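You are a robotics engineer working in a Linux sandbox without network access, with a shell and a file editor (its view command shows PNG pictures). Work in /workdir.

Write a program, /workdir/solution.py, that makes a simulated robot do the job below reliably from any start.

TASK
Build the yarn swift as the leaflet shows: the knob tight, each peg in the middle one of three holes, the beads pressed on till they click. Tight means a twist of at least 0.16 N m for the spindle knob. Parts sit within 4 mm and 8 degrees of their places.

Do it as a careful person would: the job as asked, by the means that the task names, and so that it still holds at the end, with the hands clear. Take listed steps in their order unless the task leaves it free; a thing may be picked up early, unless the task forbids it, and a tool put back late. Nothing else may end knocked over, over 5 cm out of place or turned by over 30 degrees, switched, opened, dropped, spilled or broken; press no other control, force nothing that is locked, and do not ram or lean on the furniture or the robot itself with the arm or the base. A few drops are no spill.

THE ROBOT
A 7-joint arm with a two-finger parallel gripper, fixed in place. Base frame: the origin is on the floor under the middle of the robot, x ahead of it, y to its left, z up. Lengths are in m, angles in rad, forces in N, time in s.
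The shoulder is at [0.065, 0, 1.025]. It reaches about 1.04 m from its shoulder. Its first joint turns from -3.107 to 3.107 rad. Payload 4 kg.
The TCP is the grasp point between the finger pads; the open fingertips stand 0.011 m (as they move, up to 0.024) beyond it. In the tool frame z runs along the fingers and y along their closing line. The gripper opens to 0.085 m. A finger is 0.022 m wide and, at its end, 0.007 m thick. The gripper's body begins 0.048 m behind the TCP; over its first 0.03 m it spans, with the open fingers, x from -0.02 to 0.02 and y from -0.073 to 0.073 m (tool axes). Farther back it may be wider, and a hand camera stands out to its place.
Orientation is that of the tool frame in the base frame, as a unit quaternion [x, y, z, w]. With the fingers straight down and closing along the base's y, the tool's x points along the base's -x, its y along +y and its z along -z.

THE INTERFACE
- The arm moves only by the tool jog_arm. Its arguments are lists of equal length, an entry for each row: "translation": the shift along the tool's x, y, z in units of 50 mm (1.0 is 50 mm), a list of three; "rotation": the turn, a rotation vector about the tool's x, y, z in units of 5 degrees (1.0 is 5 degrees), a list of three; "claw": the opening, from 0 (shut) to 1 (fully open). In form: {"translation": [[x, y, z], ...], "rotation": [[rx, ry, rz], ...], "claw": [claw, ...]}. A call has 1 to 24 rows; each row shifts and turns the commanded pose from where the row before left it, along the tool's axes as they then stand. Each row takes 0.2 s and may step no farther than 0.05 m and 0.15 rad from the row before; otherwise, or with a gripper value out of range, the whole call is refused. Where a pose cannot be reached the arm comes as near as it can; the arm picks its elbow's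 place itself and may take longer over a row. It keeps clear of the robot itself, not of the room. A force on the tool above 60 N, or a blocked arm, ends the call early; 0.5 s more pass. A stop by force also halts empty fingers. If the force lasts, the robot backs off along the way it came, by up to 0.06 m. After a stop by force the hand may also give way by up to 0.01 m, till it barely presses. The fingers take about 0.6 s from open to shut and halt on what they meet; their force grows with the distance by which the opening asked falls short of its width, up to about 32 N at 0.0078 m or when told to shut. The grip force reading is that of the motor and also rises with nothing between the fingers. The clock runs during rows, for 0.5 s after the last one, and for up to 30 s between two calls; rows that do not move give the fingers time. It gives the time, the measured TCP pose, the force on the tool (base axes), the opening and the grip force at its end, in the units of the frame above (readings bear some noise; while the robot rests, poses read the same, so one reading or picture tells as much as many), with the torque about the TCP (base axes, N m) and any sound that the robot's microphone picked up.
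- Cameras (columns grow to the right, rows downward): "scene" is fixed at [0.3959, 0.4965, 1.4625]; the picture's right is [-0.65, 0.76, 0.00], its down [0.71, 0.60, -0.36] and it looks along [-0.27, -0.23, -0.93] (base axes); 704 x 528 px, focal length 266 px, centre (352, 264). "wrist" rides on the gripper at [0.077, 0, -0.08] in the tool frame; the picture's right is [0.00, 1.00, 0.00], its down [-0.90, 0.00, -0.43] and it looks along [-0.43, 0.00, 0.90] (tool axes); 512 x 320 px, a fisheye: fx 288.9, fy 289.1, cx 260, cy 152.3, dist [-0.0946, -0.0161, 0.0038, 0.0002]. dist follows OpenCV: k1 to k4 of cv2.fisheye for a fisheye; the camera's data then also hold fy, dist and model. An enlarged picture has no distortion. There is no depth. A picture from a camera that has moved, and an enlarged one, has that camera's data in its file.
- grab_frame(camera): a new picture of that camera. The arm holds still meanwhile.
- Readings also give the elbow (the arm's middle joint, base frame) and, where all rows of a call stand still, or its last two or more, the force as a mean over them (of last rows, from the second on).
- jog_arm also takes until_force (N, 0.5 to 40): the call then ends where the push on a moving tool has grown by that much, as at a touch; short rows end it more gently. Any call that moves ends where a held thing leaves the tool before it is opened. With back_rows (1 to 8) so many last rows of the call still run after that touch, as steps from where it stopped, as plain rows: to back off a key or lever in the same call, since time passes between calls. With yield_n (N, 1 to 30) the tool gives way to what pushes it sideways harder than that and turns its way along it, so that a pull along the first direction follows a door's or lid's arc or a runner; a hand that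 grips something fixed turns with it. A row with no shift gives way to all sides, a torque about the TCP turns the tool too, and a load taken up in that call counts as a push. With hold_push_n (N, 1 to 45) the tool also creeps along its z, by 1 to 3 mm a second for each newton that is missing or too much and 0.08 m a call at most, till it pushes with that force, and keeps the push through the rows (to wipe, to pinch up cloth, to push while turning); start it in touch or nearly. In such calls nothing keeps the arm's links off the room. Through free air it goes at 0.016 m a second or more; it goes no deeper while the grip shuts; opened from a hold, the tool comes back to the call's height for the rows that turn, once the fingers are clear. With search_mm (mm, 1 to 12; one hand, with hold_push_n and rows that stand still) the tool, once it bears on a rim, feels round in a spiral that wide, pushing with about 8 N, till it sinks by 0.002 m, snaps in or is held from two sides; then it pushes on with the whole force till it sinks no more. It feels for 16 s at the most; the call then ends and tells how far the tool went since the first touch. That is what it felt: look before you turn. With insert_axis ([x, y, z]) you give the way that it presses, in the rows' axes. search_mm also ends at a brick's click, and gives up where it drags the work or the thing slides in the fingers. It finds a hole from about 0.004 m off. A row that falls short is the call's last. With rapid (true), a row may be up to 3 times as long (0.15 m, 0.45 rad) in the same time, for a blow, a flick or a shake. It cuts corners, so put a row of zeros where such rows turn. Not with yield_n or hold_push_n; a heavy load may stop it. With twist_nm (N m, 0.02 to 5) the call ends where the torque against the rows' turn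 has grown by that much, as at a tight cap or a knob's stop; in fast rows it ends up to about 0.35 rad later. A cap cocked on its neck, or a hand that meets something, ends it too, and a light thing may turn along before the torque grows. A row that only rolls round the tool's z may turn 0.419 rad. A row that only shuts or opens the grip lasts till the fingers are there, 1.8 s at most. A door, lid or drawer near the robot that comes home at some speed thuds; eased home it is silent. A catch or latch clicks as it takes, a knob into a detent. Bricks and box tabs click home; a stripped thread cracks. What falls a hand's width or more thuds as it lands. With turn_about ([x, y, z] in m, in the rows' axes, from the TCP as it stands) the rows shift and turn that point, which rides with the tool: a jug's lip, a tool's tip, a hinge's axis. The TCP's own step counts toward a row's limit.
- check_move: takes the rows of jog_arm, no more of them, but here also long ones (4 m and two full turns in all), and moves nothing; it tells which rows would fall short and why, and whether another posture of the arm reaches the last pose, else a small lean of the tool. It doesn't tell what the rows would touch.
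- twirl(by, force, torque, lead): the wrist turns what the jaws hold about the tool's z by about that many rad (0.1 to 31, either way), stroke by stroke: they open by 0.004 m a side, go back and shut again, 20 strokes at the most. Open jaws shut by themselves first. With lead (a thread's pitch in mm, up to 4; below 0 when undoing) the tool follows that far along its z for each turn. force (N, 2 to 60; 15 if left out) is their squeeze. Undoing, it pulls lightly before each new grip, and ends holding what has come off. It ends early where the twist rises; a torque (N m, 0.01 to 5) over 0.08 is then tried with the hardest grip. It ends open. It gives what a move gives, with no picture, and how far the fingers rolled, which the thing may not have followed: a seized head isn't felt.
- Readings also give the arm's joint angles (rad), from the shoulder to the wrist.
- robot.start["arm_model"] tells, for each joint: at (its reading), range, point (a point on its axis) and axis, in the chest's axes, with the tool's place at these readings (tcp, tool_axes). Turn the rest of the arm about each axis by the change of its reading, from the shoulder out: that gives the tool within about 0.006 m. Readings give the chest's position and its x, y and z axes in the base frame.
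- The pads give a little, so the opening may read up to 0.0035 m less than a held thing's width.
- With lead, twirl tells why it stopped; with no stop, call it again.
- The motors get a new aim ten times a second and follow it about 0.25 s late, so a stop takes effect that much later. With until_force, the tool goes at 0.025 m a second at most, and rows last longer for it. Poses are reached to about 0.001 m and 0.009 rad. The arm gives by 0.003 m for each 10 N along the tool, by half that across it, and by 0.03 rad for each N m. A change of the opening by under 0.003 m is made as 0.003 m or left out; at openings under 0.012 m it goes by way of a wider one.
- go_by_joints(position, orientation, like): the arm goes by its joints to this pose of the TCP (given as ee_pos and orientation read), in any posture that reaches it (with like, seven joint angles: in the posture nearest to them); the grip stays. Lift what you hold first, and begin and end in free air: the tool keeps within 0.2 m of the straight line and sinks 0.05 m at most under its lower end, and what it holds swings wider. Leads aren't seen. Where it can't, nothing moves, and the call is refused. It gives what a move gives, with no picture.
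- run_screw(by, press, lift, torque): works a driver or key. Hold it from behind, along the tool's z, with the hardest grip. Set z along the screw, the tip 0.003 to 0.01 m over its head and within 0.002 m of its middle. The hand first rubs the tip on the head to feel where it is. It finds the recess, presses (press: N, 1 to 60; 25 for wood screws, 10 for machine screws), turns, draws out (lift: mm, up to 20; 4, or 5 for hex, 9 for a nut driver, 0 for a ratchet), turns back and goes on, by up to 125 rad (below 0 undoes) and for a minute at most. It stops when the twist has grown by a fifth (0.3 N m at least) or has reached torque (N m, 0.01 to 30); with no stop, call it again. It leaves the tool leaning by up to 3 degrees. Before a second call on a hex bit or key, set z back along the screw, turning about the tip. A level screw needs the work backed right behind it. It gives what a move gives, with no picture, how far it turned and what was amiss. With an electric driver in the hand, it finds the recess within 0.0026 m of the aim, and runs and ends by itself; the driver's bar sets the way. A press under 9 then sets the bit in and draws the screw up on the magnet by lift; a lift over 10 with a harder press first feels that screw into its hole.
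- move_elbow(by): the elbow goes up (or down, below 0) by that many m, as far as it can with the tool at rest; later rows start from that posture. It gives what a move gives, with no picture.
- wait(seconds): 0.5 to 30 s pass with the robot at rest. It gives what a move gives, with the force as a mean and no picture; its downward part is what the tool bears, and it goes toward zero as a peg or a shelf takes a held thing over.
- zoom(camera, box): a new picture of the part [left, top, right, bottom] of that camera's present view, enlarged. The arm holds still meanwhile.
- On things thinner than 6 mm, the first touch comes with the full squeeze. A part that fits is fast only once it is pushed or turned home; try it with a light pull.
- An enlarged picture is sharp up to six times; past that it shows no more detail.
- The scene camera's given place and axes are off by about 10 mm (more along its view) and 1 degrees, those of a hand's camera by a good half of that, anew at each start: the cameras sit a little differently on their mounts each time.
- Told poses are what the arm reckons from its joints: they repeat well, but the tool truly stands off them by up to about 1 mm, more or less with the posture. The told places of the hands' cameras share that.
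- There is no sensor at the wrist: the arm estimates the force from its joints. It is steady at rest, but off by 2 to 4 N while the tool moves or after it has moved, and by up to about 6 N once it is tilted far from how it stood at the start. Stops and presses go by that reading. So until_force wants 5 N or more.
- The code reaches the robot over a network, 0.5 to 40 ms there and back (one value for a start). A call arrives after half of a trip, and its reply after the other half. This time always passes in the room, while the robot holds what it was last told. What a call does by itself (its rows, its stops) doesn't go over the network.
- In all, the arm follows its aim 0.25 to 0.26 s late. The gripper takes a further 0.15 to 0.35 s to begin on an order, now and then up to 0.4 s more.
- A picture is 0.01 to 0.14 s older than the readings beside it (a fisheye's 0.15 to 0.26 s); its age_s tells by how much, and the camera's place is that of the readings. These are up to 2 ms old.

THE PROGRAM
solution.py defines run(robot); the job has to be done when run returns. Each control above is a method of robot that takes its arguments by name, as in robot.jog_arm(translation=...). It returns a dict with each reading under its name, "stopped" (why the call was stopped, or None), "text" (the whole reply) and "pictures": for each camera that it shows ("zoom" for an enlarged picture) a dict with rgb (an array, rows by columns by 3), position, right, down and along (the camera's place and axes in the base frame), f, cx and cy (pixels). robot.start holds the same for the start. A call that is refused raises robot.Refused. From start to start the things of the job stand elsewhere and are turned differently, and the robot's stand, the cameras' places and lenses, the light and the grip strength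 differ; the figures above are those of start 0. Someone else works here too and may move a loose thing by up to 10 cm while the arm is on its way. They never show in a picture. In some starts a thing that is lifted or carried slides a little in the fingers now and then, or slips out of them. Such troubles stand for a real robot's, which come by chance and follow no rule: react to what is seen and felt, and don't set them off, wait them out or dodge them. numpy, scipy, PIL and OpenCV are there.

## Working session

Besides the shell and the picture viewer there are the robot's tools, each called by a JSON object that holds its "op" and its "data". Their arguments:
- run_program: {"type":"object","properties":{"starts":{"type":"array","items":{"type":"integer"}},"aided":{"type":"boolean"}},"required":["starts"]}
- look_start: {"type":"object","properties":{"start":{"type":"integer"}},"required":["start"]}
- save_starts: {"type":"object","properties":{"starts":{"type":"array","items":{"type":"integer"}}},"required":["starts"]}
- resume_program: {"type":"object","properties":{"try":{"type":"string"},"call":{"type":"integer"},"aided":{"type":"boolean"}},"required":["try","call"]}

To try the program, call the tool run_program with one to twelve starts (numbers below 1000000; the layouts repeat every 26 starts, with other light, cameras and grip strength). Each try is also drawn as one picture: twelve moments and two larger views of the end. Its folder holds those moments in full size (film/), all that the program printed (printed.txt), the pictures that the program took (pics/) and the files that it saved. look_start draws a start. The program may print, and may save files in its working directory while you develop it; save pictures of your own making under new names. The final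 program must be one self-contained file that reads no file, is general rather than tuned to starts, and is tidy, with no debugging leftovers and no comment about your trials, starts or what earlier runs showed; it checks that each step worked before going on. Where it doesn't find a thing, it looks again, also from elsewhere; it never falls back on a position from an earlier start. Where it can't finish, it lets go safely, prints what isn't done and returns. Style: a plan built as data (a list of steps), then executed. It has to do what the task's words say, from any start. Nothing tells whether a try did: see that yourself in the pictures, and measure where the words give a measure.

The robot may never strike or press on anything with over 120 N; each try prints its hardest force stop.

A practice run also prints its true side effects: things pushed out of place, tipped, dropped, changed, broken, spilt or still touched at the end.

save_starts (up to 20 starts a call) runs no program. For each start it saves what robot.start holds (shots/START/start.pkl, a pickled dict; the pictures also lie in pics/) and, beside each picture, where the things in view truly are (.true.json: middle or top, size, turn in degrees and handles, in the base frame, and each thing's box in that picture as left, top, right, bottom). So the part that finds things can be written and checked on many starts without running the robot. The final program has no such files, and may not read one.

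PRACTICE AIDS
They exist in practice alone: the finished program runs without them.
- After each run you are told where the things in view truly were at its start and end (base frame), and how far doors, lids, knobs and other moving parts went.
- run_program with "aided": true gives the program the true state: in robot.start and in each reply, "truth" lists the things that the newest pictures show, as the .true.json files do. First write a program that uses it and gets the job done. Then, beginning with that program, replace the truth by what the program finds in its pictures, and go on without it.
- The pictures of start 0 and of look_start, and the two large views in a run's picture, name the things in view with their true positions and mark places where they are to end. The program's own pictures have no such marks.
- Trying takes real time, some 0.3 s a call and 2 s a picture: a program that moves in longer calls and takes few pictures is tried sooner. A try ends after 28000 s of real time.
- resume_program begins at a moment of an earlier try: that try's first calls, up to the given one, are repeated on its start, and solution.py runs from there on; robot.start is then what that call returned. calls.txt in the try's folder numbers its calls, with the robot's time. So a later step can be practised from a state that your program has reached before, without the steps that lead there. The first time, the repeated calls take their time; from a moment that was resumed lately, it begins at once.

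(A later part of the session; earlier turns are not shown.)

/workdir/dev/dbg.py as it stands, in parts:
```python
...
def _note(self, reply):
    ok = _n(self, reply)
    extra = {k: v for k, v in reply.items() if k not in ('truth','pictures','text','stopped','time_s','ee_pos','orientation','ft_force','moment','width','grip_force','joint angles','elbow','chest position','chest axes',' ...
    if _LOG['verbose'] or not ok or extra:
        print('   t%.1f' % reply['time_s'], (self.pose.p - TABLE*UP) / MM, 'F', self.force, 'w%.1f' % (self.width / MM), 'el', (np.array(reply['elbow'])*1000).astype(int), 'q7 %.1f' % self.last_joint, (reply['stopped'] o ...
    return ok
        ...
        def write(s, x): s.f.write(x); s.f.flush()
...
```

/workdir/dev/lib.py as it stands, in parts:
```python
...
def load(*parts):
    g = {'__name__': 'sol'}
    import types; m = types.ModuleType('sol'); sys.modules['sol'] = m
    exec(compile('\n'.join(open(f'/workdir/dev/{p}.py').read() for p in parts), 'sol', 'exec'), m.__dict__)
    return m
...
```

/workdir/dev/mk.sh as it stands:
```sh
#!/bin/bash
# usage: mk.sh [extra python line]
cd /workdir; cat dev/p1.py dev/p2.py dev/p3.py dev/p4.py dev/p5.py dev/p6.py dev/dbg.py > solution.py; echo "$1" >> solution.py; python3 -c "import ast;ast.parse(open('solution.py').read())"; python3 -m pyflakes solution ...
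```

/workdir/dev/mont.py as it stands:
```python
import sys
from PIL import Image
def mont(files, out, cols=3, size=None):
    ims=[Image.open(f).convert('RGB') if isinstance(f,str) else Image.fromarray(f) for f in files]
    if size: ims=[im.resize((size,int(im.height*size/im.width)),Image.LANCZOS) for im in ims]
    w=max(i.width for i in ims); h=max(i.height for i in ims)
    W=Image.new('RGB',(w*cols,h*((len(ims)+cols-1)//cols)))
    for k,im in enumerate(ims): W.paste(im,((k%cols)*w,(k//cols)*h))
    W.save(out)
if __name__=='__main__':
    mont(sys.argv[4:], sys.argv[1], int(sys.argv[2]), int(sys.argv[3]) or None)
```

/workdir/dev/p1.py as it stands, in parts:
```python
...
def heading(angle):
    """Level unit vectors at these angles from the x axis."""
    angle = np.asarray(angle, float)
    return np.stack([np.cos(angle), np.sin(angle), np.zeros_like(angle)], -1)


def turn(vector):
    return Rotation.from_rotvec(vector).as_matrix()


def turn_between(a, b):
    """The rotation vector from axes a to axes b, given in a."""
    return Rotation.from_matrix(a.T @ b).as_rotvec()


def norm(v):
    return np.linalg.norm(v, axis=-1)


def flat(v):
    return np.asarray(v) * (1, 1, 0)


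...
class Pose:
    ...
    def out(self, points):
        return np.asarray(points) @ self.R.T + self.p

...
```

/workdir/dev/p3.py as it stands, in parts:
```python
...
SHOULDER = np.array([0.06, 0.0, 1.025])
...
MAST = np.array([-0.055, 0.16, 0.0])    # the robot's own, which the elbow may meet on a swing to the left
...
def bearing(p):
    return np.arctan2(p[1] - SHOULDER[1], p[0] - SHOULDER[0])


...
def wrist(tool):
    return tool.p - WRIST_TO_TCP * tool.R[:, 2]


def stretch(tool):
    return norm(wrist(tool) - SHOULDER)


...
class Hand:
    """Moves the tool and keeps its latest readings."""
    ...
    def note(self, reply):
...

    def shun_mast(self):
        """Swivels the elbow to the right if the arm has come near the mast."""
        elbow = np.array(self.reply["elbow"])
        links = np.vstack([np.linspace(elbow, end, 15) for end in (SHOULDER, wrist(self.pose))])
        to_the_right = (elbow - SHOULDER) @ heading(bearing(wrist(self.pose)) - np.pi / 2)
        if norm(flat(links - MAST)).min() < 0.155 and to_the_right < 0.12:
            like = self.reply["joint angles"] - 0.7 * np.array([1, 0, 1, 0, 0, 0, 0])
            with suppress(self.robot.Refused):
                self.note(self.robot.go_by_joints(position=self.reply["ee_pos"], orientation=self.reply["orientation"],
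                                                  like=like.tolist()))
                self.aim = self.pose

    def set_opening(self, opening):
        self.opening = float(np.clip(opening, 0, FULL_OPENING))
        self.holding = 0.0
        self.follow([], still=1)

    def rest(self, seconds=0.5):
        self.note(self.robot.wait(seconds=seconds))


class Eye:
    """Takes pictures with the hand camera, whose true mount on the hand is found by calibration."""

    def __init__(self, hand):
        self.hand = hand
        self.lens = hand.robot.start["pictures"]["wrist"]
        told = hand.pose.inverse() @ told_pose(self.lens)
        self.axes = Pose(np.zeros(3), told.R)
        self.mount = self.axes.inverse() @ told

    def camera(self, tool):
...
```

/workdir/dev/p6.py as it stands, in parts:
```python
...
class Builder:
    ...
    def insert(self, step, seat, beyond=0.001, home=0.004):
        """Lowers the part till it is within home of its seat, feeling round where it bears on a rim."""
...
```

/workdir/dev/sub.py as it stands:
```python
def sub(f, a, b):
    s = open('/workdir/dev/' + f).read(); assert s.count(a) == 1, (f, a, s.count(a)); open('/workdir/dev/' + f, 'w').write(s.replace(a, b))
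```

```bash
cd /workdir; grep -v "^   v" runs/027_start0/log.txt | cut -c1-200 | awk '{k=$2 $3 $4; if (k!=p) print; p=k}' | sed -n 1,50p
```

```text
   t0.0 [-24.7 375.4 334.4] F [0. 0. 0.] w85.2 el [  72   81 1437] q7 1.3  
== find the table  t=0
== calibrate the hand camera  t=0
   t1.6 [-13.1 383.2 317.1] F [ 0.4 -1.5  1.1] w85.2 el [  77   67 1440] q7 1.0  
   t4.0 [-13.5 383.5 316.7] F [-1.  -1.  -0.4] w85.2 el [ 134   83 1431] q7 0.8  
   t5.3 [  0.3 390.9 300.7] F [-0.3  0.2 -1.8] w85.2 el [ 111   41 1441] q7 0.6  
   t7.2 [  0.8 390.6 300.4] F [-1.2 -0.1 -2.5] w85.2 el [ 185   59 1422] q7 0.3  
   t8.6 [ 12.2 398.1 283.7] F [-0.4  0.5 -0.4] w85.2 el [ 122   14 1441] q7 0.1  
   t9.7 [ 18.5 401.7 275.4] F [-1.7  1.2  0.5] w85.2 el [  84    0 1445] q7 -0.1  
   t12.0 [ 18.8 401.8 275.6] F [ 0.4 -1.1 -0.9] w85.2 el [  28   -5 1444] q7 0.2  
   t13.0 [ 18.7 401.8 275.7] F [ 0.4 -1.2 -0.8] w85.2 el [  29   -6 1445] q7 0.2  
   t24.8 [123.6 398.5 274.8] F [-0.1 -0.2  1.6] w85.2 el [  18    5 1444] q7 0.3  
   t26.9 [123.9 398.4 274.2] F [-0.2  0.2  1.8] w85.2 el [  38    0 1445] q7 0.2  
   t28.2 [225.  368.1 275.3] F [ 0.3 -1.   0.4] w85.2 el [  36    7 1444] q7 0.2  
   t29.2 [224.3 368.5 275.1] F [ 0.4 -1.   0.5] w85.2 el [  36    6 1445] q7 0.2  
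   t30.3 [224.3 368.5 275.2] F [ 0.2 -0.9  0.4] w85.2 el [  36    6 1445] q7 0.2  
   t35.6 [224.4 368.5 275.2] F [ 0.2 -1.1  0.3] w85.2 el [  36    6 1445] q7 0.2  
   t38.2 [387.1 236.9 275.5] F [-1.4  0.2  0.9] w85.2 el [  36   29 1444] q7 0.2  
   t39.2 [387.1 236.7 275.5] F [-1.6 -0.3  1. ] w85.2 el [  36   29 1444] q7 0.2  
   t42.8 [460.4  40.  276. ] F [-1.   0.6  1.5] w85.2 el [  52   52 1442] q7 0.3  
   t44.9 [460.4  39.6 275.9] F [0.1 0.6 2.1] w85.2 el [  53   18 1445] q7 0.1  
   t45.9 [460.5  39.6 275.9] F [0.2 0.4 2. ] w85.2 el [  53   18 1445] q7 0.1  
   t49.1 [668.9  62.8 268.8] F [ 0.5 -0.5  1.8] w85.2 el [ 208  104 1405] q7 0.8  
   t50.1 [668.5  63.1 269.1] F [ 0.8 -0.6  1.8] w85.2 el [ 207  104 1405] q7 0.8  
   t51.2 [668.5  63.1 269. ] F [ 0.9 -0.7  1.6] w85.2 el [ 207  104 1405] q7 0.8  
   t54.4 [555.9 358.9 268.1] F [ 1.8 -0.7  0.2] w85.2 el [ 142  152 1408] q7 0.7  
   t55.4 [555.9 358.9 268.3] F [ 1.7 -0.3  0.6] w85.2 el [ 141  151 1409] q7 0.7  
   t56.6 [555.9 358.8 268.2] F [ 1.7 -0.3  0.6] w85.2 el [ 141  151 1409] q7 0.7  
   t59.9 [309.8 558.1 268.6] F [ 1.1 -0.9  0.1] w85.2 el [  65  164 1412] q7 0.7  
   t60.7 [309.5 558.1 269. ] F [1.9 0.3 2. ] w85.2 el [  62  167 1411] q7 0.7  
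   t61.8 [309.6 558.1 268.8] F [1.9 0.4 1.9] w85.2 el [  62  167 1411] q7 0.7  
   t64.3 [199.8 595.2 268.2] F [ 2.5 -0.6  2.5] w85.2 el [  44  160 1414] q7 0.6  
   t65.6 [ 84.5 611.4 268.1] F [2.  0.  0.8] w85.2 el [  43  151 1417] q7 0.3  
   t66.4 [ 84.5 611.5 268.4] F [ 1.4  0.3 -0.1] w85.2 el [  44  150 1418] q7 0.3  {'out of reach, approached as far as the arm can': "row 1 (row 1: the arm would meet the robot's body; short by 0.029 
   t67.5 [ 76.  610.9 268.6] F [ 1.6  0.2 -0.4] w85.2 el [  43  150 1418] q7 0.3  {'out of reach, approached as far as the arm can': "row 3 (row 3: the arm would meet the robot's body; short by 0.005 
   t68.2 [ 76.1 611.  268.6] F [ 1.7  0.3 -0.1] w85.2 el [  43  150 1418] q7 0.3  {'out of reach, approached as far as the arm can': "row 1 (row 1: the arm would meet the robot's body; short by 0.005 
calibrate the hand camera: the hand doesn't get to its place; trying again
   t72.5 [ 76.1 611.  268.5] F [ 1.5  0.5 -0.1] w85.2 el [  43  150 1418] q7 0.3  {'out of reach, approached as far as the arm can': "row 1 (row 1: the arm would meet the robot's body; short by 0.028 
calibrate the hand camera: the hand doesn't get to its place; trying again
   t84.1 [ 76.1 611.  268.5] F [ 1.7  0.4 -0.2] w85.2 el [  43  150 1418] q7 0.3  {'out of reach, approached as far as the arm can': "row 1 (row 1: the arm would meet the robot's body; short by 0.028 
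calibrate the hand camera: the hand doesn't get to its place; trying again
   t95.8 [ 76.1 611.  268.5] F [ 1.7  0.6 -0.2] w85.2 el [  43  150 1418] q7 0.3  {'out of reach, approached as far as the arm can': "row 1 (row 1: the arm would meet the robot's body; short by 0.028 
calibrate the hand camera: the hand doesn't get to its place; trying again
   t107.3 [ 76.1 611.  268.5] F [ 1.7  0.5 -0.2] w85.2 el [  43  150 1418] q7 0.3  {'out of reach, approached as far as the arm can': "row 1 (row 1: the arm would meet the robot's body; short by 0.028
calibrate the hand camera: the hand doesn't get to its place; trying again
   t118.9 [ 76.1 611.  268.5] F [ 1.7  0.5 -0.3] w85.2 el [  43  150 1418] q7 0.3  {'out of reach, approached as far as the arm can': "row 1 (row 1: the arm would meet the robot's body; short by 0.028
calibrate the hand camera: the hand doesn't get to its place; trying again
   t130.5 [ 76.1 611.  268.5] F [ 1.9  0.6 -0.2] w85.2 el [  43  150 1418] q7 0.3  {'out of reach, approached as far as the arm can': "row 1 (row 1: the arm would meet the robot's body; short by 0.028
calibrate the hand camera: the hand doesn't get to its place; trying again
   t142.1 [ 76.1 611.  268.5] F [ 1.8  0.6 -0.2] w85.2 el [  43  150 1418] q7 0.3  {'out of reach, approached as far as the arm can': "row 1 (row 1: the arm would meet the robot's body; short by 0.028
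```

```bash
cd /workdir; python3 - <<'E'
import sys; sys.path.insert(0,'dev')
from sub import sub
s=open('dev/p3.py').read()
a=s.index('    def shun_mast(self):'); b=s.index('    def set_opening(self')
s=s[:a]+'''    def shun_mast(self):
        """Swivels the elbow to the right, round the line from shoulder to wrist, if the arm is near the mast."""
        elbow, end = np.array(self.reply["elbow"]), wrist(self.pose)
        upper_arm, forearm = (norm(flat(np.linspace(elbow, to, 15) - MAST)).min() for to in (SHOULDER, end))
        line, right = (end - SHOULDER) / stretch(self.pose), heading(bearing(end) - np.pi / 2)
        swivel = np.arctan2((elbow - SHOULDER) @ right, (elbow - SHOULDER) @ np.cross(right, line))
        if (upper_arm > 0.155 and forearm > 0.115) or swivel > 0.8:
            return
        angles = np.array(self.reply["joint angles"])
        elbow, tool = self.posture(angles)
        goal = SHOULDER + turn(line * max(0.3, 0.25 - swivel)) @ (elbow - SHOULDER)

        def misses(angles):
            new_elbow, new_tool = self.posture(angles)
            return np.concatenate([new_tool.p - tool.p, turn_between(tool.R, new_tool.R), 0.1 * (new_elbow - goal)])

        like = least_squares(misses, angles, x_scale=0.1).x
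        with suppress(self.robot.Refused):
            self.note(self.robot.go_by_joints(position=self.reply["ee_pos"], orientation=self.reply["orientation"],
                                              like=like.tolist()))
            self.aim = self.pose

    def posture(self, angles):
        """The elbow's place and the tool's pose at these joint angles."""
        model = {name: np.array(value) for name, value in self.robot.start["arm_model"].items()}
        links = [Pose(np.array(self.reply["chest position"]))]
        for point, axis, by in zip(model["point"], model["axis"], angles - model["at"]):
            links.append(links[-1] @ Pose(point, turn(by * axis)) @ Pose(-point))
        return links[3].out(model["point"][3]), links[-1] @ Pose(model["tcp"], model["tool_axes"].T)

'''+s[b:]
open('dev/p3.py','w').write(s)
sub('dbg.py', "'q7 %.1f' % self.last_joint,", "'q', np.round(reply['joint angles'], 1),")
E
python3 - <<'E'
import sys,time; sys.path.insert(0,'/workdir/dev')
from lib import *
S=load('p1','p2','p3','p4','p5','p6')
class R:
    class Refused(Exception): pass
    def go_by_joints(s, **k):
        e,t=h.posture(np.array(k['like'])); print('like',np.array(k['like']),'elbow',e,'tool',(t.p-h.pose.p)*1000); raise s.Refused()
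for st in (0,12,6):
    r=R(); r.start=pickle.load(open(f'/workdir/shots/{st}/start.pkl','rb')); h=S.Hand(r)
    e,t=h.posture(np.array(r.start['joint angles'])); print(st, e, r.start['elbow'], t.p-h.pose.p, S.turn_between(t.R,h.pose.R), r.start['joint angles'])
    t=time.time(); h.shun_mast(); print(time.time()-t)
E
```

```text
0 [0.07 0.08 1.44] [0.0721, 0.0811, 1.437] [-0.  0.  0.] [ 0. -0.  0.] [1.491, 0.202, -0.374, 1.555, 0.073, 1.398, 1.272]
like [ 1.01  0.34 -1.08  1.54  0.3   1.44  1.03] elbow [0.14 0.11 1.42] tool [-1.49  0.13  0.35]
0.03240680694580078
12 [0.09 0.15 1.42] [0.0892, 0.1492, 1.4169] [ 0.  0. -0.] [-0. -0. -0.] [1.415, 0.37, -0.07, 1.518, 0.028, 1.253, 1.653]
like [ 1.01  0.45 -0.68  1.5   0.29  1.29  1.41] elbow [0.16 0.15 1.4 ] tool [ 0.28  0.44 -0.12]
0.031922340393066406
6 [0.11 0.13 1.42] [0.1061, 0.1309, 1.4219] [-0.  0.  0.] [-0. -0.  0.] [1.276, 0.337, 0.0, 1.538, 0.0, 1.267, 1.866]
0.00032448768615722656
```

```bash
cd /workdir; dev/mk.sh "_LOG['verbose']=True"; cat > dev/st.sh <<'E'
#!/bin/bash
# usage: st.sh RUN  -> short story of each start
cd /workdir; for d in runs/$1_start*; do echo "#### $d: $(grep '^==' $d/log.txt | tail -1)"; grep -v '^  \|^==\|^Not done' $d/log.txt | cut -c1-130 | uniq -c | head -${2:-12}; grep -c "out of reach\|blocked\|leant" $d/log.txt | sed 's/^/   reach-or-block lines: /'; done
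E
chmod +x dev/st.sh
```

```text
(no output)
```

{"op": "run_program", "data": {"starts": [0,1,5,6]}}

```text
start 0: the program ran to its end; ended at 119 s after 123 calls; force stops 0; side effects: none; picture: runs/028_start0/film.png
truly, at the start (base frame, m): swift base middle [0.361, 0.499, 0.794], turned 44.0 degrees; ball bearing middle [0.427, 0.255, 0.745], turned 151.0 degrees; thrust washer middle [0.475, 0.172, 0.744], turned 26.0 degrees; brass collar middle [0.431, 0.381, 0.746], turned -102.0 degrees; pale arm middle [0.242, 0.42, 0.751], turned -42.0 degrees; dark arm middle [0.168, 0.381, 0.751], turned -42.0 degrees; yarn peg middle [0.571, 0.198, 0.795], turned 159.0 degrees; yarn rest disc middle [0.28, 0.619, 0.745], turned 57.0 degrees; yarn peg middle [0.589, 0.245, 0.795], turned 159.0 degrees; yarn rest disc middle [0.183, 0.705, 0.745], turned -26.0 degrees; yarn peg middle [0.618, 0.18, 0.795], turned 159.0 degrees; yarn rest disc middle [0.233, 0.546, 0.745], turned 42.0 degrees; yarn peg middle [0.636, 0.227, 0.795], turned 159.0 degrees; yarn rest disc middle [0.074, 0.616, 0.745], turned -55.0 degrees; spindle knob middle [0.485, 0.331, 0.749], turned -41.0 degrees; peg bead middle [0.154, 0.608, 0.75], turned 49.0 degrees
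truly, at the end (base frame, m): swift base middle [0.361, 0.499, 0.794], turned 44.0 degrees; ball bearing middle [0.427, 0.255, 0.745], turned 151.0 degrees; thrust washer middle [0.475, 0.172, 0.744], turned 26.0 degrees; brass collar middle [0.431, 0.381, 0.746], turned -102.0 degrees; pale arm middle [0.242, 0.42, 0.751], turned -42.0 degrees; dark arm middle [0.168, 0.381, 0.751], turned -42.0 degrees; yarn peg middle [0.571, 0.198, 0.795], turned 159.0 degrees; yarn rest disc middle [0.28, 0.619, 0.745], turned 57.0 degrees; yarn peg middle [0.589, 0.245, 0.795], turned 159.0 degrees; yarn rest disc middle [0.183, 0.705, 0.745], turned -26.0 degrees; yarn peg middle [0.618, 0.18, 0.795], turned 159.0 degrees; yarn rest disc middle [0.233, 0.546, 0.745], turned 42.0 degrees; yarn peg middle [0.636, 0.227, 0.795], turned 159.0 degrees; yarn rest disc middle [0.074, 0.616, 0.745], turned -55.0 degrees; spindle knob middle [0.485, 0.331, 0.749], turned -41.0 degrees; peg bead middle [0.154, 0.608, 0.75], turned 49.0 degrees
Stopped at 'calibrate the hand camera': row 1 steps farther than a row can; nothing moved.

start 1: the program ran to its end; ended at 964 s after 635 calls; force stops 0; side effects: none; picture: runs/028_start1/film.png
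truly, at the start (base frame, m): swift base middle [0.504, 0.515, 0.794], turned -47.0 degrees; ball bearing middle [0.67, 0.431, 0.745], turned -62.0 degrees; thrust washer middle [0.796, 0.108, 0.744], turned -116.0 degrees; brass collar middle [0.71, 0.258, 0.746], turned -153.0 degrees; pale arm middle [0.411, 0.383, 0.751], turned -50.0 degrees; dark arm middle [0.308, 0.359, 0.751], turned -41.0 degrees; yarn peg middle [0.547, 0.106, 0.795], turned 157.0 degrees; yarn rest disc middle [0.055, 0.641, 0.745], turned -79.0 degrees; yarn peg middle [0.566, 0.152, 0.795], turned 157.0 degrees; yarn rest disc middle [0.372, 0.676, 0.745], turned -34.0 degrees; yarn peg middle [0.593, 0.087, 0.795], turned 157.0 degrees; yarn rest disc middle [0.265, 0.845, 0.745], turned -80.0 degrees; yarn peg middle [0.612, 0.133, 0.795], turned 157.0 degrees; yarn rest disc middle [0.43, 0.627, 0.745], turned -44.0 degrees; spindle knob middle [0.619, 0.352, 0.749], turned 80.0 degrees; peg bead middle [0.356, 0.564, 0.75], turned -90.0 degrees
truly, at the end (base frame, m): swift base middle [0.51, 0.489, 0.794], turned -48.0 degrees; thrust washer middle [0.51, 0.489, 0.797], turned -76.0 degrees; brass collar middle [0.51, 0.489, 0.83], turned -99.0 degrees; pale arm middle [0.51, 0.489, 0.813], turned -162.0 degrees; dark arm middle [0.51, 0.489, 0.813], turned -71.0 degrees; yarn peg middle [0.725, 0.465, 0.747], turned 46.0 degrees; yarn rest disc middle [0.203, 0.649, 0.745], turned -82.0 degrees; yarn peg middle [0.464, 0.621, 0.857], turned -116.0 degrees; yarn rest disc middle [0.372, 0.676, 0.745], turned -34.0 degrees; yarn peg middle [0.376, 0.447, 0.857], turned -115.0 degrees; yarn rest disc middle [0.265, 0.845, 0.745], turned -80.0 degrees; yarn peg middle [0.556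, 0.357, 0.857], turned 156.0 degrees; yarn rest disc middle [0.43, 0.627, 0.745], turned -44.0 degrees; spindle knob middle [0.51, 0.489, 0.846], turned 106.0 degrees; peg bead middle [0.356, 0.564, 0.75], turned -90.0 degrees; peg bead middle [0.239, 0.572, 0.75], turned -4.0 degrees
calibrate the hand camera: the hand doesn't get to its place; trying again
Stopped at 'disc 1 over its peg': the swift is nowhere to be seen.

start 5: the program ran to its end; ended at 1014 s after 638 calls; force stops 0; side effects: none; picture: runs/028_start5/film.png
truly, at the start (base frame, m): swift base middle [0.51, 0.534, 0.794], turned -38.0 degrees; ball bearing middle [0.674, -0.004, 0.745], turned -46.0 degrees; thrust washer middle [0.646, 0.362, 0.744], turned -140.0 degrees; brass collar middle [0.4, 0.376, 0.746], turned -79.0 degrees; pale arm middle [0.38, 0.291, 0.751], turned -46.0 degrees; dark arm middle [0.267, 0.281, 0.751], turned -47.0 degrees; yarn peg middle [0.626, 0.109, 0.795], turned 165.0 degrees; yarn rest disc middle [0.057, 0.69, 0.745], turned 163.0 degrees; yarn peg middle [0.639, 0.157, 0.795], turned 165.0 degrees; yarn rest disc middle [0.032, 0.577, 0.745], turned 176.0 degrees; yarn peg middle [0.675, 0.096, 0.795], turned 165.0 degrees; yarn rest disc middle [0.195, 0.742, 0.745], turned -173.0 degrees; yarn peg middle [0.688, 0.144, 0.795], turned 165.0 degrees; yarn rest disc middle [0.353, 0.506, 0.745], turned -141.0 degrees; spindle knob middle [0.591, 0.399, 0.749], turned 32.0 degrees; peg bead middle [0.471, 0.41, 0.75], turned 5.0 degrees
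truly, at the end (base frame, m): swift base middle [0.476, 0.517, 0.794], turned -38.0 degrees; thrust washer middle [0.476, 0.518, 0.797], turned -98.0 degrees; brass collar middle [0.475, 0.517, 0.83], turned -34.0 degrees; pale arm middle [0.475, 0.517, 0.813], turned 8.0 degrees; dark arm middle [0.475, 0.517, 0.813], turned -81.0 degrees; yarn peg middle [0.614, 0.536, 0.857], turned -69.0 degrees; yarn rest disc middle [0.057, 0.69, 0.745], turned 163.0 degrees; yarn peg middle [0.452, 0.655, 0.857], turned -156.0 degrees; yarn rest disc middle [0.614, 0.535, 0.829], turned 92.0 degrees; yarn peg middle [0.322, 0.561, 0.747], turned 13.0 degrees; yarn rest disc middle [0.195, 0.742, 0.745], turned -173.0 degrees; yarn peg middle [0.498, 0.379, 0.857], turned 112.0 degrees; yarn rest disc middle [0.267, 0.65, 0.745], turned -122.0 degrees; spindle knob middle [0.476, 0.517, 0.846], turned 39.0 degrees; peg bead middle [0.571, 0.328, 0.75], turned 5.0 degrees; peg bead middle [0.186, 0.536, 0.75], turned 45.0 degrees
disc 1 over its peg: the swift isn't where it was; trying again
Stopped at 'disc 1 over its peg': the swift is nowhere to be seen.

start 6: the program ran to its end; ended at 1007 s after 708 calls; force stops 0; side effects: none; picture: runs/028_start6/film.png
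truly, at the start (base frame, m): swift base middle [0.522, 0.51, 0.794], turned -135.0 degrees; ball bearing middle [0.734, 0.31, 0.745], turned 92.0 degrees; thrust washer middle [0.781, 0.155, 0.744], turned -133.0 degrees; brass collar middle [0.448, 0.383, 0.746], turned -68.0 degrees; pale arm middle [0.337, 0.395, 0.751], turned -47.0 degrees; dark arm middle [0.22, 0.389, 0.751], turned 136.0 degrees; yarn peg middle [0.55, 0.125, 0.795], turned 126.0 degrees; yarn rest disc middle [0.137, 0.57, 0.745], turned -86.0 degrees; yarn peg middle [0.591, 0.155, 0.795], turned 126.0 degrees; yarn rest disc middle [0.059, 0.755, 0.745], turned -108.0 degrees; yarn peg middle [0.58, 0.085, 0.795], turned 126.0 degrees; yarn rest disc middle [0.335, 0.608, 0.745], turned -57.0 degrees; yarn peg middle [0.62, 0.114, 0.795], turned 126.0 degrees; yarn rest disc middle [0.101, 0.674, 0.745], turned 174.0 degrees; spindle knob middle [0.528, 0.349, 0.749], turned 57.0 degrees; peg bead middle [0.368, 0.463, 0.75], turned -174.0 degrees
truly, at the end (base frame, m): swift base middle [0.522, 0.51, 0.794], turned -135.0 degrees; thrust washer middle [0.522, 0.51, 0.797], turned -95.0 degrees; brass collar middle [0.523, 0.51, 0.83], turned -48.0 degrees; pale arm middle [0.523, 0.51, 0.813], turned 174.0 degrees; dark arm middle [0.523, 0.51, 0.813], turned 82.0 degrees; yarn peg middle [0.553, 0.127, 0.795], turned 125.0 degrees; yarn rest disc middle [0.137, 0.57, 0.745], turned -86.0 degrees; yarn peg middle [0.542, 0.649, 0.857], turned -110.0 degrees; yarn rest disc middle [0.059, 0.755, 0.745], turned -108.0 degrees; yarn peg middle [0.662, 0.495, 0.857], turned 129.0 degrees; yarn rest disc middle [0.335, 0.608, 0.745], turned -57.0 degrees; yarn peg middle [0.384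, 0.525, 0.857], turned -169.0 degrees; yarn rest disc middle [0.101, 0.674, 0.745], turned 174.0 degrees; spindle knob middle [0.522, 0.51, 0.846], turned 70.0 degrees; peg bead middle [0.368, 0.463, 0.75], turned -174.0 degrees; peg bead middle [0.266, 0.66, 0.75], turned -20.0 degrees
peg 4 in its middle hole: the fingers missed the yarn peg; trying again
peg 4 in its middle hole: the yarn peg isn't where it was; trying again
peg 4 in its middle hole: the fingers couldn't get at the yarn peg; trying again
peg 4 in its middle hole: the fingers missed the yarn peg; trying again
peg 4 in its middle hole: the yarn peg isn't where it was; trying again
peg 4 in its middle hole: the fingers missed the yarn peg; trying again
peg 4 in its middle hole: the yarn peg isn't where it was; trying again
Stopped at 'peg 4 in its middle hole': the fingers missed the yarn peg.
```

```bash
cd /workdir; awk '/== peg 1/{p=1} p' runs/028_start1/log.txt | sed 's/ el \[.*q \[[^]]*\]//' | cut -c1-150 | awk '/^   t/{k=$2 $3 $4; if (k==p) next; p=k} {print}' | head -150
```

```text
== peg 1 in its middle hole  t=723
   t727.7 [530.5 100.3 219.4] F [-1.9 -0.3  1. ] w85.1  
   t728.7 [530.7 101.2 219.4] F [-1.5  0.5  1.1] w85.1  
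   t731.6 [542.7 105.6 148.8] F [-2.  -0.3  0.8] w25.0  
   t732.6 [542.6 105.5 149.2] F [-1.8 -0.2  0.8] w25.0  
   v96 yarn peg q0.85 n104 at [547.01 106.6    4.47] d [ 0.71  0.02 -0.53] rot [0. 0. 0.]
   t734.5 [544.1 105.6 130.2] F [-1.3  0.4  0.1] w25.0  
   t737.2 [544.3 105.6  88.6] F [-1.4 -0.9  0.4] w25.0  
   t738.4 [544.2 105.6  88.6] F [-1.4 -1.   0.4] w14.1  
   t740.1 [543.6 105.7 122.3] F [-2.   0.6  0.9] w14.1  
   t745.5 [613.  491.1 217.5] F [-1.6 -0.5  0.4] w14.1  
   t746.8 [612.8 491.  187.2] F [-2.2 -0.5  1.2] w14.1  
   t747.9 [612.8 491.1 187.3] F [-2.2 -0.5  1.1] w14.1  
   v97 cross q0.94 n161 at [510.51 490.28  62.  ] d [ 0.53 -0.29  0.  ] rot [0.   0.   0.06]
   v98 yarn peg q0.72 n104 at [616.34 492.77 102.09] d [ 0.36  0.57 -1.62] rot [ 0.4 -0.4  0. ]
   v98 pale arm q0.88 n136 at [510.18 489.8   62.  ] d [-0.33 -0.48  0.  ] rot [0.   0.   0.02]
   t751.4 [647.7 503.9 179.8] F [-2.1 -1.5  0.2] w14.1  
   t752.7 [645.9 504.2 173.3] F [-1.6 -0.1  1.1] w14.1  
   t755.7 [646.2 504.1 147.1] F [-1.3  0.7  4.4] w14.1  
   t756.7 [646.2 504.2 147.1] F [-1.2  0.7  4.5] w14.1  
   v99 cross q0.89 n98 at [510.06 490.33  62.  ] d [-0.12  0.52  0.  ] rot [0.   0.   0.08]
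   t757.7 [646.3 504.4 147.1] F [-2.   0.9  4.5] w14.1  
   t758.6 [646.3 503.2 147.8] F [-1.5  0.7  2. ] w14.1  
   t760.5 [646.7 503.7 148.9] F [-2.   0.2  0.3] w25.3  
   t762.7 [647.  503.6 207.2] F [-1.6 -0.3  0.2] w25.3  
   t763.7 [647.1 503.4 207.5] F [-1.7 -0.3  0.6] w25.3  
   v100 cross q0.91 n145 at [509.58 489.76  62.  ] d [-0.47 -0.57  0.  ] rot [0.   0.   0.06]
   t764.8 [647.1 503.4 207.4] F [-1.7 -0.3  0.5] w25.3  
   v101 yarn peg q0.80 n104 at [647.09 504.83  66.46] d [-1.6  -0.71 -1.04] rot [-0.04  0.53 -0.  ]
== peg 2 in its middle hole  t=765
   t768.7 [550.7 147.4 219.7] F [-3.6  1.1  0.8] w85.1  
   t769.7 [551.4 146.9 219.4] F [-2.5  0.4  0.4] w85.1  
   t772.7 [562.6 151.7 148.6] F [-3.1 -0.2  0.7] w25.0  
   v102 yarn peg q0.82 n104 at [566.44 152.95   4.46] d [ 0.91  0.4  -0.54] rot [0. 0. 0.]
   t775.6 [563.1 151.9 129.9] F [-2.7 -0.2  1. ] w25.0  
   t778.3 [563.4 151.8  87.4] F [-3.5  0.5 -0.1] w25.0  
   t779.5 [563.6 152.   87.8] F [-3.2  0.9  0. ] w14.1  
   t781.2 [563.4 152.2 121.7] F [-1.6 -0.4  0.3] w14.1  
   t786.6 [524.6 539.6 217.4] F [-2.5 -0.9  0.2] w14.1  
   t788.4 [498.9 589.1 186.7] F [-2.4 -1.4  0.5] w14.1  
   t789.4 [498.9 589.1 186.8] F [-2.3 -1.4  0.3] w14.1  
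   v103 cross q0.87 n163 at [508.53 490.19  62.  ] d [-1.06  0.43  0.  ] rot [ 0.    0.   -0.25]
   v104 yarn peg q0.76 n102 at [498.66 592.93 102.  ] d [-0.14  0.52 -2.  ] rot [ 0.87 -0.03  0.  ]
   v104 dark arm q0.90 n124 at [509.47 489.92  62.  ] d [ 0.95 -0.27  0.  ] rot [0.   0.   0.21]
   t792.1 [495.5 627.2 180.4] F [-2.3 -0.4 -0.1] w14.1  
   t793.4 [493.8 626.6 173.4] F [-2.7 -0.4  0.4] w14.1  
   t794.5 [493.7 626.6 173.3] F [-2.7 -0.4  0.3] w14.1  
   t795.7 [494.9 626.3 172.3] F [-2.1 -0.1  0.6] w14.1  
   t798.4 [494.6 626.9 146.6] F [-3.1  0.9  2.5] w14.1  
   t799.5 [494.6 626.8 146.5] F [-3.2  1.1  2.8] w14.1  
   v105 cross q0.88 n60 at [508.56 489.92  62.  ] d [-0.91 -0.    0.  ] rot [ 0.    0.   -0.28]
   t800.7 [494.7 626.4 145.9] F [-2.4 -0.6  1.2] w25.3  
   t802.4 [495.2 626.4 188.2] F [-2.8 -0.3 -0.3] w25.3  
   t803.4 [495.6 626.3 188.8] F [-3.  -0.6  0.4] w25.3  
   v106 cross q0.74 n132 at [509.26 491.18  62.  ] d [0.7  1.26 0.  ] rot [ 0.    0.   -0.19]
   t804.5 [495.6 626.3 188.7] F [-3.  -0.6  0.4] w25.3  
   v107 yarn peg q0.90 n104 at [495.78 629.05  66.52] d [ 1.08 -1.37 -0.98] rot [-0.27 -0.25  0.  ]
== peg 3 in its middle hole  t=804
   t810.0 [576.8  80.7 217.9] F [-2.8 -0.9  0.6] w84.8  
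   t811.1 [577.3  81.4 217.4] F [-2.6 -0.5  0.3] w84.8  
   t812.8 [577.3  81.3 217.4] F [-2.7 -0.5  0.2] w25.3  
   t813.9 [588.7  87.1 148.7] F [-2.4 -0.8  2.1] w25.3  
   t815.0 [588.4  87.  149. ] F [-2.4 -1.   2. ] w25.3  
   v108 yarn peg q0.87 n104 at [593.32  87.4    4.46] d [ 1.01  0.1  -0.54] rot [0. 0. 0.]
   t816.8 [590.2  86.  130.1] F [-2.2 -0.3  0.4] w25.3  
   t819.6 [589.7  86.9  89.2] F [-2.5 -0.2  1. ] w25.3  
   t820.7 [589.7  86.8  89.1] F [-2.6  0.   1. ] w14.1  
   t822.5 [590.2  87.1 122.6] F [-2.6 -0.4  1.2] w14.1  
   t827.9 [373.4 435.6 219.4] F [-2.2  0.  -0.2] w14.1  
   t829.0 [373.5 436.5 188.4] F [-2.6 -1.3 -1.1] w14.1  
   t830.0 [373.7 436.3 188.7] F [-2.7 -1.3 -0.9] w14.1  
   v109 cross q0.93 n268 at [508.61 490.56  62.  ] d [-0.66 -0.62  0.  ] rot [0.   0.   0.18]
   v110 yarn peg q0.76 n106 at [373.05 439.59 101.98] d [-0.17 -0.59 -2.62] rot [ 0.44  0.03 -0.  ]
   v110 pale arm q0.95 n189 at [509.1 490.3  62. ] d [ 0.49 -0.27  0.  ] rot [0.   0.   0.07]
   t832.9 [369.1 472.3 183.3] F [-2.3 -0.1  0.8] w14.1  
   t834.2 [371.3 472.3 174.8] F [-3.  -0.6  0.6] w14.1  
   t835.3 [370.2 472.5 175.1] F [-2.7 -0.7  0.9] w14.1  
   t838.0 [370.1 472.8 148.6] F [-4.   0.5  2. ] w14.1  
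   t839.1 [370.3 472.6 148.4] F [-4.   0.5  1.7] w14.1  
   v111 cross q0.84 n190 at [508.43 490.84  62.  ] d [-0.67  0.55  0.  ] rot [ 0.    0.   -0.31]
   t840.3 [370.3 472.6 148.3] F [-3.5  0.5  0.8] w25.3  
   t842.5 [369.4 472.4 209.4] F [-3.1 -0.4 -0.4] w25.3  
   t843.5 [369.  472.5 209.1] F [-3.2 -0.5 -0.6] w25.3  
   v112 cross q0.63 n264 at [508.33 491.73  62.  ] d [-0.11  0.89  0.  ] rot [ 0.    0.   -1.95]
   v113 cross q0.62 n264 at [508.27 491.67  62.  ] d [-0.06 -0.06  0.  ] rot [ 0.    0.   -0.02]
   v114 yarn peg q0.81 n104 at [370.56 481.13  65.89] d [ 1.96 -0.92 -1.61] rot [-0.06 -0.12  0.  ]
== peg 4 in its middle hole  t=846
   t849.5 [597.4 127.6 218.9] F [-1.7  1.3  1.6] w85.1  
   t850.6 [597.5 127.6 218.5] F [-2.2  0.8  1.1] w85.1  
   t852.3 [597.4 127.6 218.6] F [-2.1  0.7  1.1] w25.3  
   t853.6 [608.7 132.3 148.7] F [-2.7  0.1 -0.1] w25.3  
   t854.6 [608.7 132.2 149.1] F [-2.6  0.2 -0.2] w25.3  
   v115 yarn peg q0.85 n104 at [612.39 133.66   4.14] d [ 0.87  0.37 -0.86] rot [0. 0. 0.]
   t856.5 [609.2 132.5 129.8] F [-1.9  1.3  0.7] w25.3  
   t859.2 [609.3 132.6  88.7] F [-2.   1.5  0.9] w25.3  
   t860.5 [609.2 132.7  88.6] F [-1.9  1.5  0.9] w14.1  
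   t862.3 [609.4 133.1 122.2] F [-1.5 -0.8  0.9] w14.1  
   t867.1 [476.9 348.5 186.2] F [-1.7 -0.3  0. ] w13.4  
   t868.1 [477.  348.1 187.1] F [-1.4 -0.5  0. ] w13.4  
   v116 cross q0.70 n277 at [510.36 491.31  62.  ] d [ 2.09 -0.36  0.  ] rot [0.   0.   1.13]
   v117 cross q0.70 n277 at [510.36 491.31  62.  ] d [-0. -0.  0.] rot [ 0.  0. -0.]
   v118 yarn peg q0.75 n97 at [480.19 348.42 101.98] d [-0.12  0.28 -1.51] rot [ 0.22 -0.37  0.  ]
   v118 dark arm q0.98 n191 at [509.98 490.78  62.  ] d [-0.38 -0.53  0.  ] rot [0.   0.   0.08]
   t872.0 [519.3 350.4 180.2] F [-3.7 -0.2 -0.5] w13.4  
   t873.3 [520.2 350.8 173.7] F [-2.5 -0.5  0.6] w13.4  
   t876.2 [520.7 350.4 146.7] F [-1.9 -0.7  3.8] w13.4  
   t877.2 [520.3 350.5 146.6] F [-2.3 -0.7  3.5] w13.4  
   v119 cross q0.55 n213 at [510.59 488.79  62.  ] d [ 0.61 -1.98  0.  ] rot [0.   0.   0.71]
   t878.3 [520.1 350.4 145.2] F [-2.1  0.1 -0.1] w25.6  
   t880.4 [519.7 349.8 208.2] F [-1.7 -0.2 -0.4] w25.6  
   t881.5 [519.8 349.8 208.2] F [-1.9 -0.4 -0.4] w25.6  {'heard': 'thud'}
   v120 cross q0.10 n284 at [511.75 484.99  62.  ] d [ 1.17 -3.8   0.  ] rot [0.   0.   2.31]
   v120 cross q0.66 n297 at [510.49 490.1   62.  ] d [-0.1  1.3  0. ] rot [ 0.    0.   13.46]
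   t882.9 [519.7 349.8 208.2] F [-1.8 -0.3 -0.4] w25.6  
   v121 cross q0.66 n297 at [510.43 490.06  62.  ] d [-0.07 -0.03  0.  ] rot [ 0.  0. -0.]
   t884.0 [519.8 349.8 208.2] F [-1.8 -0.3 -0.4] w25.6  
   v122 yarn peg q0.93 n72 at [556.2  357.87  66.5 ] d [-0.52 -0.04 -1.  ] rot [ 0.19  0.09 -0.  ]
== disc 1 over its peg  t=884
   t886.7 [354.2 501.3 210.7] F [-1.8 -0.1  0.8] w85.1  
   t888.0 [251.4 550.4 211.4] F [-2.1 -0.6  0. ] w85.1  
   t889.4 [141.6 579.3 213.5] F [-2.7 -1.4 -0.2] w85.1  
   t890.5 [ 55.8 585.9 213.7] F [-3.3  0.7  0.1] w85.1  
   t891.5 [ 56. 586. 214.] F [-3.1  0.5  0.2] w85.1  
   t892.9 [ 56.1 586.  213.9] F [-3.1  0.6  0.2] w59.2  
   t894.2 [ 54.4 625.8 110.6] F [-2.8  0.1 -0.6] w59.2  
   t896.8 [ 54.9 625.6 110.9] F [-2.6 -0.8  0.6] w59.2  
   t897.5 [ 53.3 636.4  85.3] F [-3.5 -0.7  0.1] w59.2  
   t898.5 [ 53.6 635.9  85.3] F [-3.3 -1.1  0.2] w59.2  
   v123 yarn rest disc q0.99 n80 at [ 54.46 641.16   0.69] d [0.09 0.92 0.69] rot [0. 0. 0.]
   t900.4 [ 54.7 636.5  66.9] F [-2.5  0.3 -0.7] w59.2  
   t903.1 [ 53.5 637.6  24.7] F [-1.6  0.9 -0.3] w59.2  
   t904.2 [ 54.6 637.   26.1] F [-2.   0.1 -1.7] w59.2  
   t905.9 [ 54.4 636.6  26.3] F [-2.3 -0.1  1.2] w46.4  
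   t907.6 [ 54.6 636.3  59.1] F [-2.6 -1.6 -0.7] w46.4  
   t909.0 [ 55.2 635.8 115.5] F [-2.5 -0.2  0.4] w46.4  
   t910.3 [ 54.5 635.5 172.2] F [-2.   0.2 -1. ] w46.4  
   t911.7 [ 54.9 635.8 214.4] F [-3.  -0.9 -0.3] w46.4  
   t913.0 [153.7 648.1 214. ] F [-2.2 -0.4 -0.9] w46.4  
   t914.3 [258.5 645.1 213.5] F [-3.1  0.4 -0.7] w46.4  
   t915.8 [362.4 624.9 213.9] F [-3.  -0.2 -0.1] w46.4  
   t917.4 [466.1 586.6 213. ] F [-2.  -0.7  0.1] w46.4  
   t919.3 [587.5 516.  213.2] F [-2.4 -0.1  0.6] w46.4  
   t920.3 [587.4 516.1 213.3] F [-2.4 -0.1  0.6] w46.4  
   v124 cross q0.60 n120 at [510.7  489.83  62.  ] d [ 0.27 -0.24  0.  ] rot [ 0.    0.   -1.45]
   v125 cross q0.57 n122 at [510.77 489.33  62.01] d [ 0.07 -0.5   0.  ] rot [0.   0.   0.19]
   v126 yarn rest disc q1.00 n70 at [590.7  517.65 184.22] d [-0.83 -0.04 -2.77] rot [-0.09  0.88  0.  ]
   v126 yarn peg q0.23 n104 at [646.57 542.59  67.65] d [2.46 9.8  0.15] rot [2.12 2.29 0.  ]
   t924.3 [508.1 483.7 318.7] F [-0.7 -1.   0. ] w46.4  
   t925.3 [508.4 484.1 318.9] F [-1.3 -0.7  0.5] w46.4  
   v127 base q0.13 n233 at [439.15 407.97   0.02] d [-71.62 -81.36   0.  ] rot [ 0.  0. -0.]
```

View /workdir/runs/028_start1/film.png

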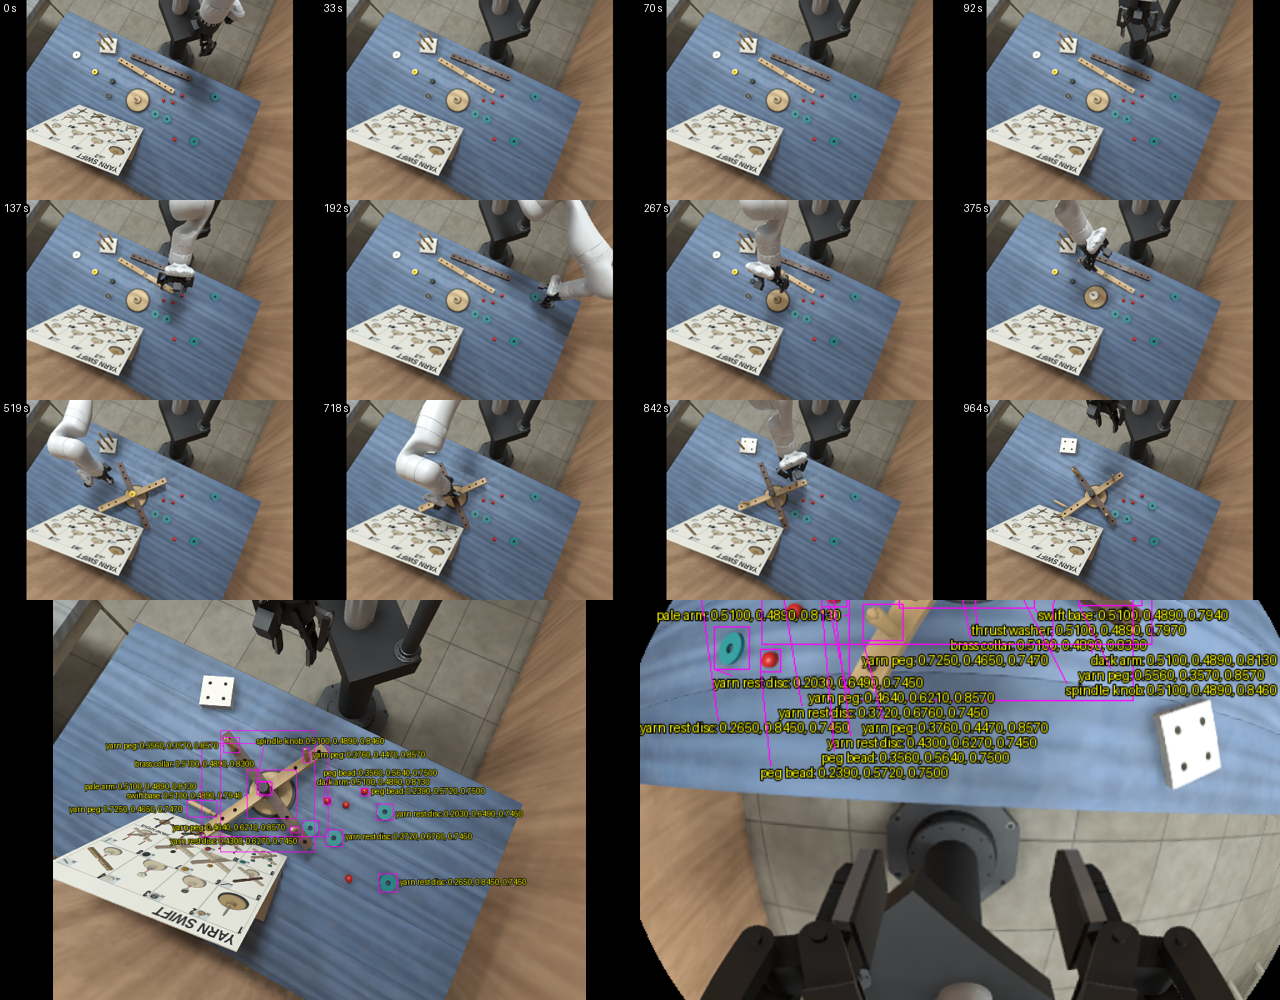

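```bash
cd /workdir; python3 dev/mont.py tmp/m.png 3 512 runs/028_start1/v{101,109,112,116,119,120}.jpg; awk '/== peg 1/{p=1} p' runs/028_start5/log.txt | sed 's/ el \[.*q \[[^]]*\]//' | cut -c1-150 | awk '/^   t/{k=$2 $3 $4; if (k==p) next; p=k} {print}' | grep -n -B14 -A6 "thud" | head -70
```

```text
(no output)
```

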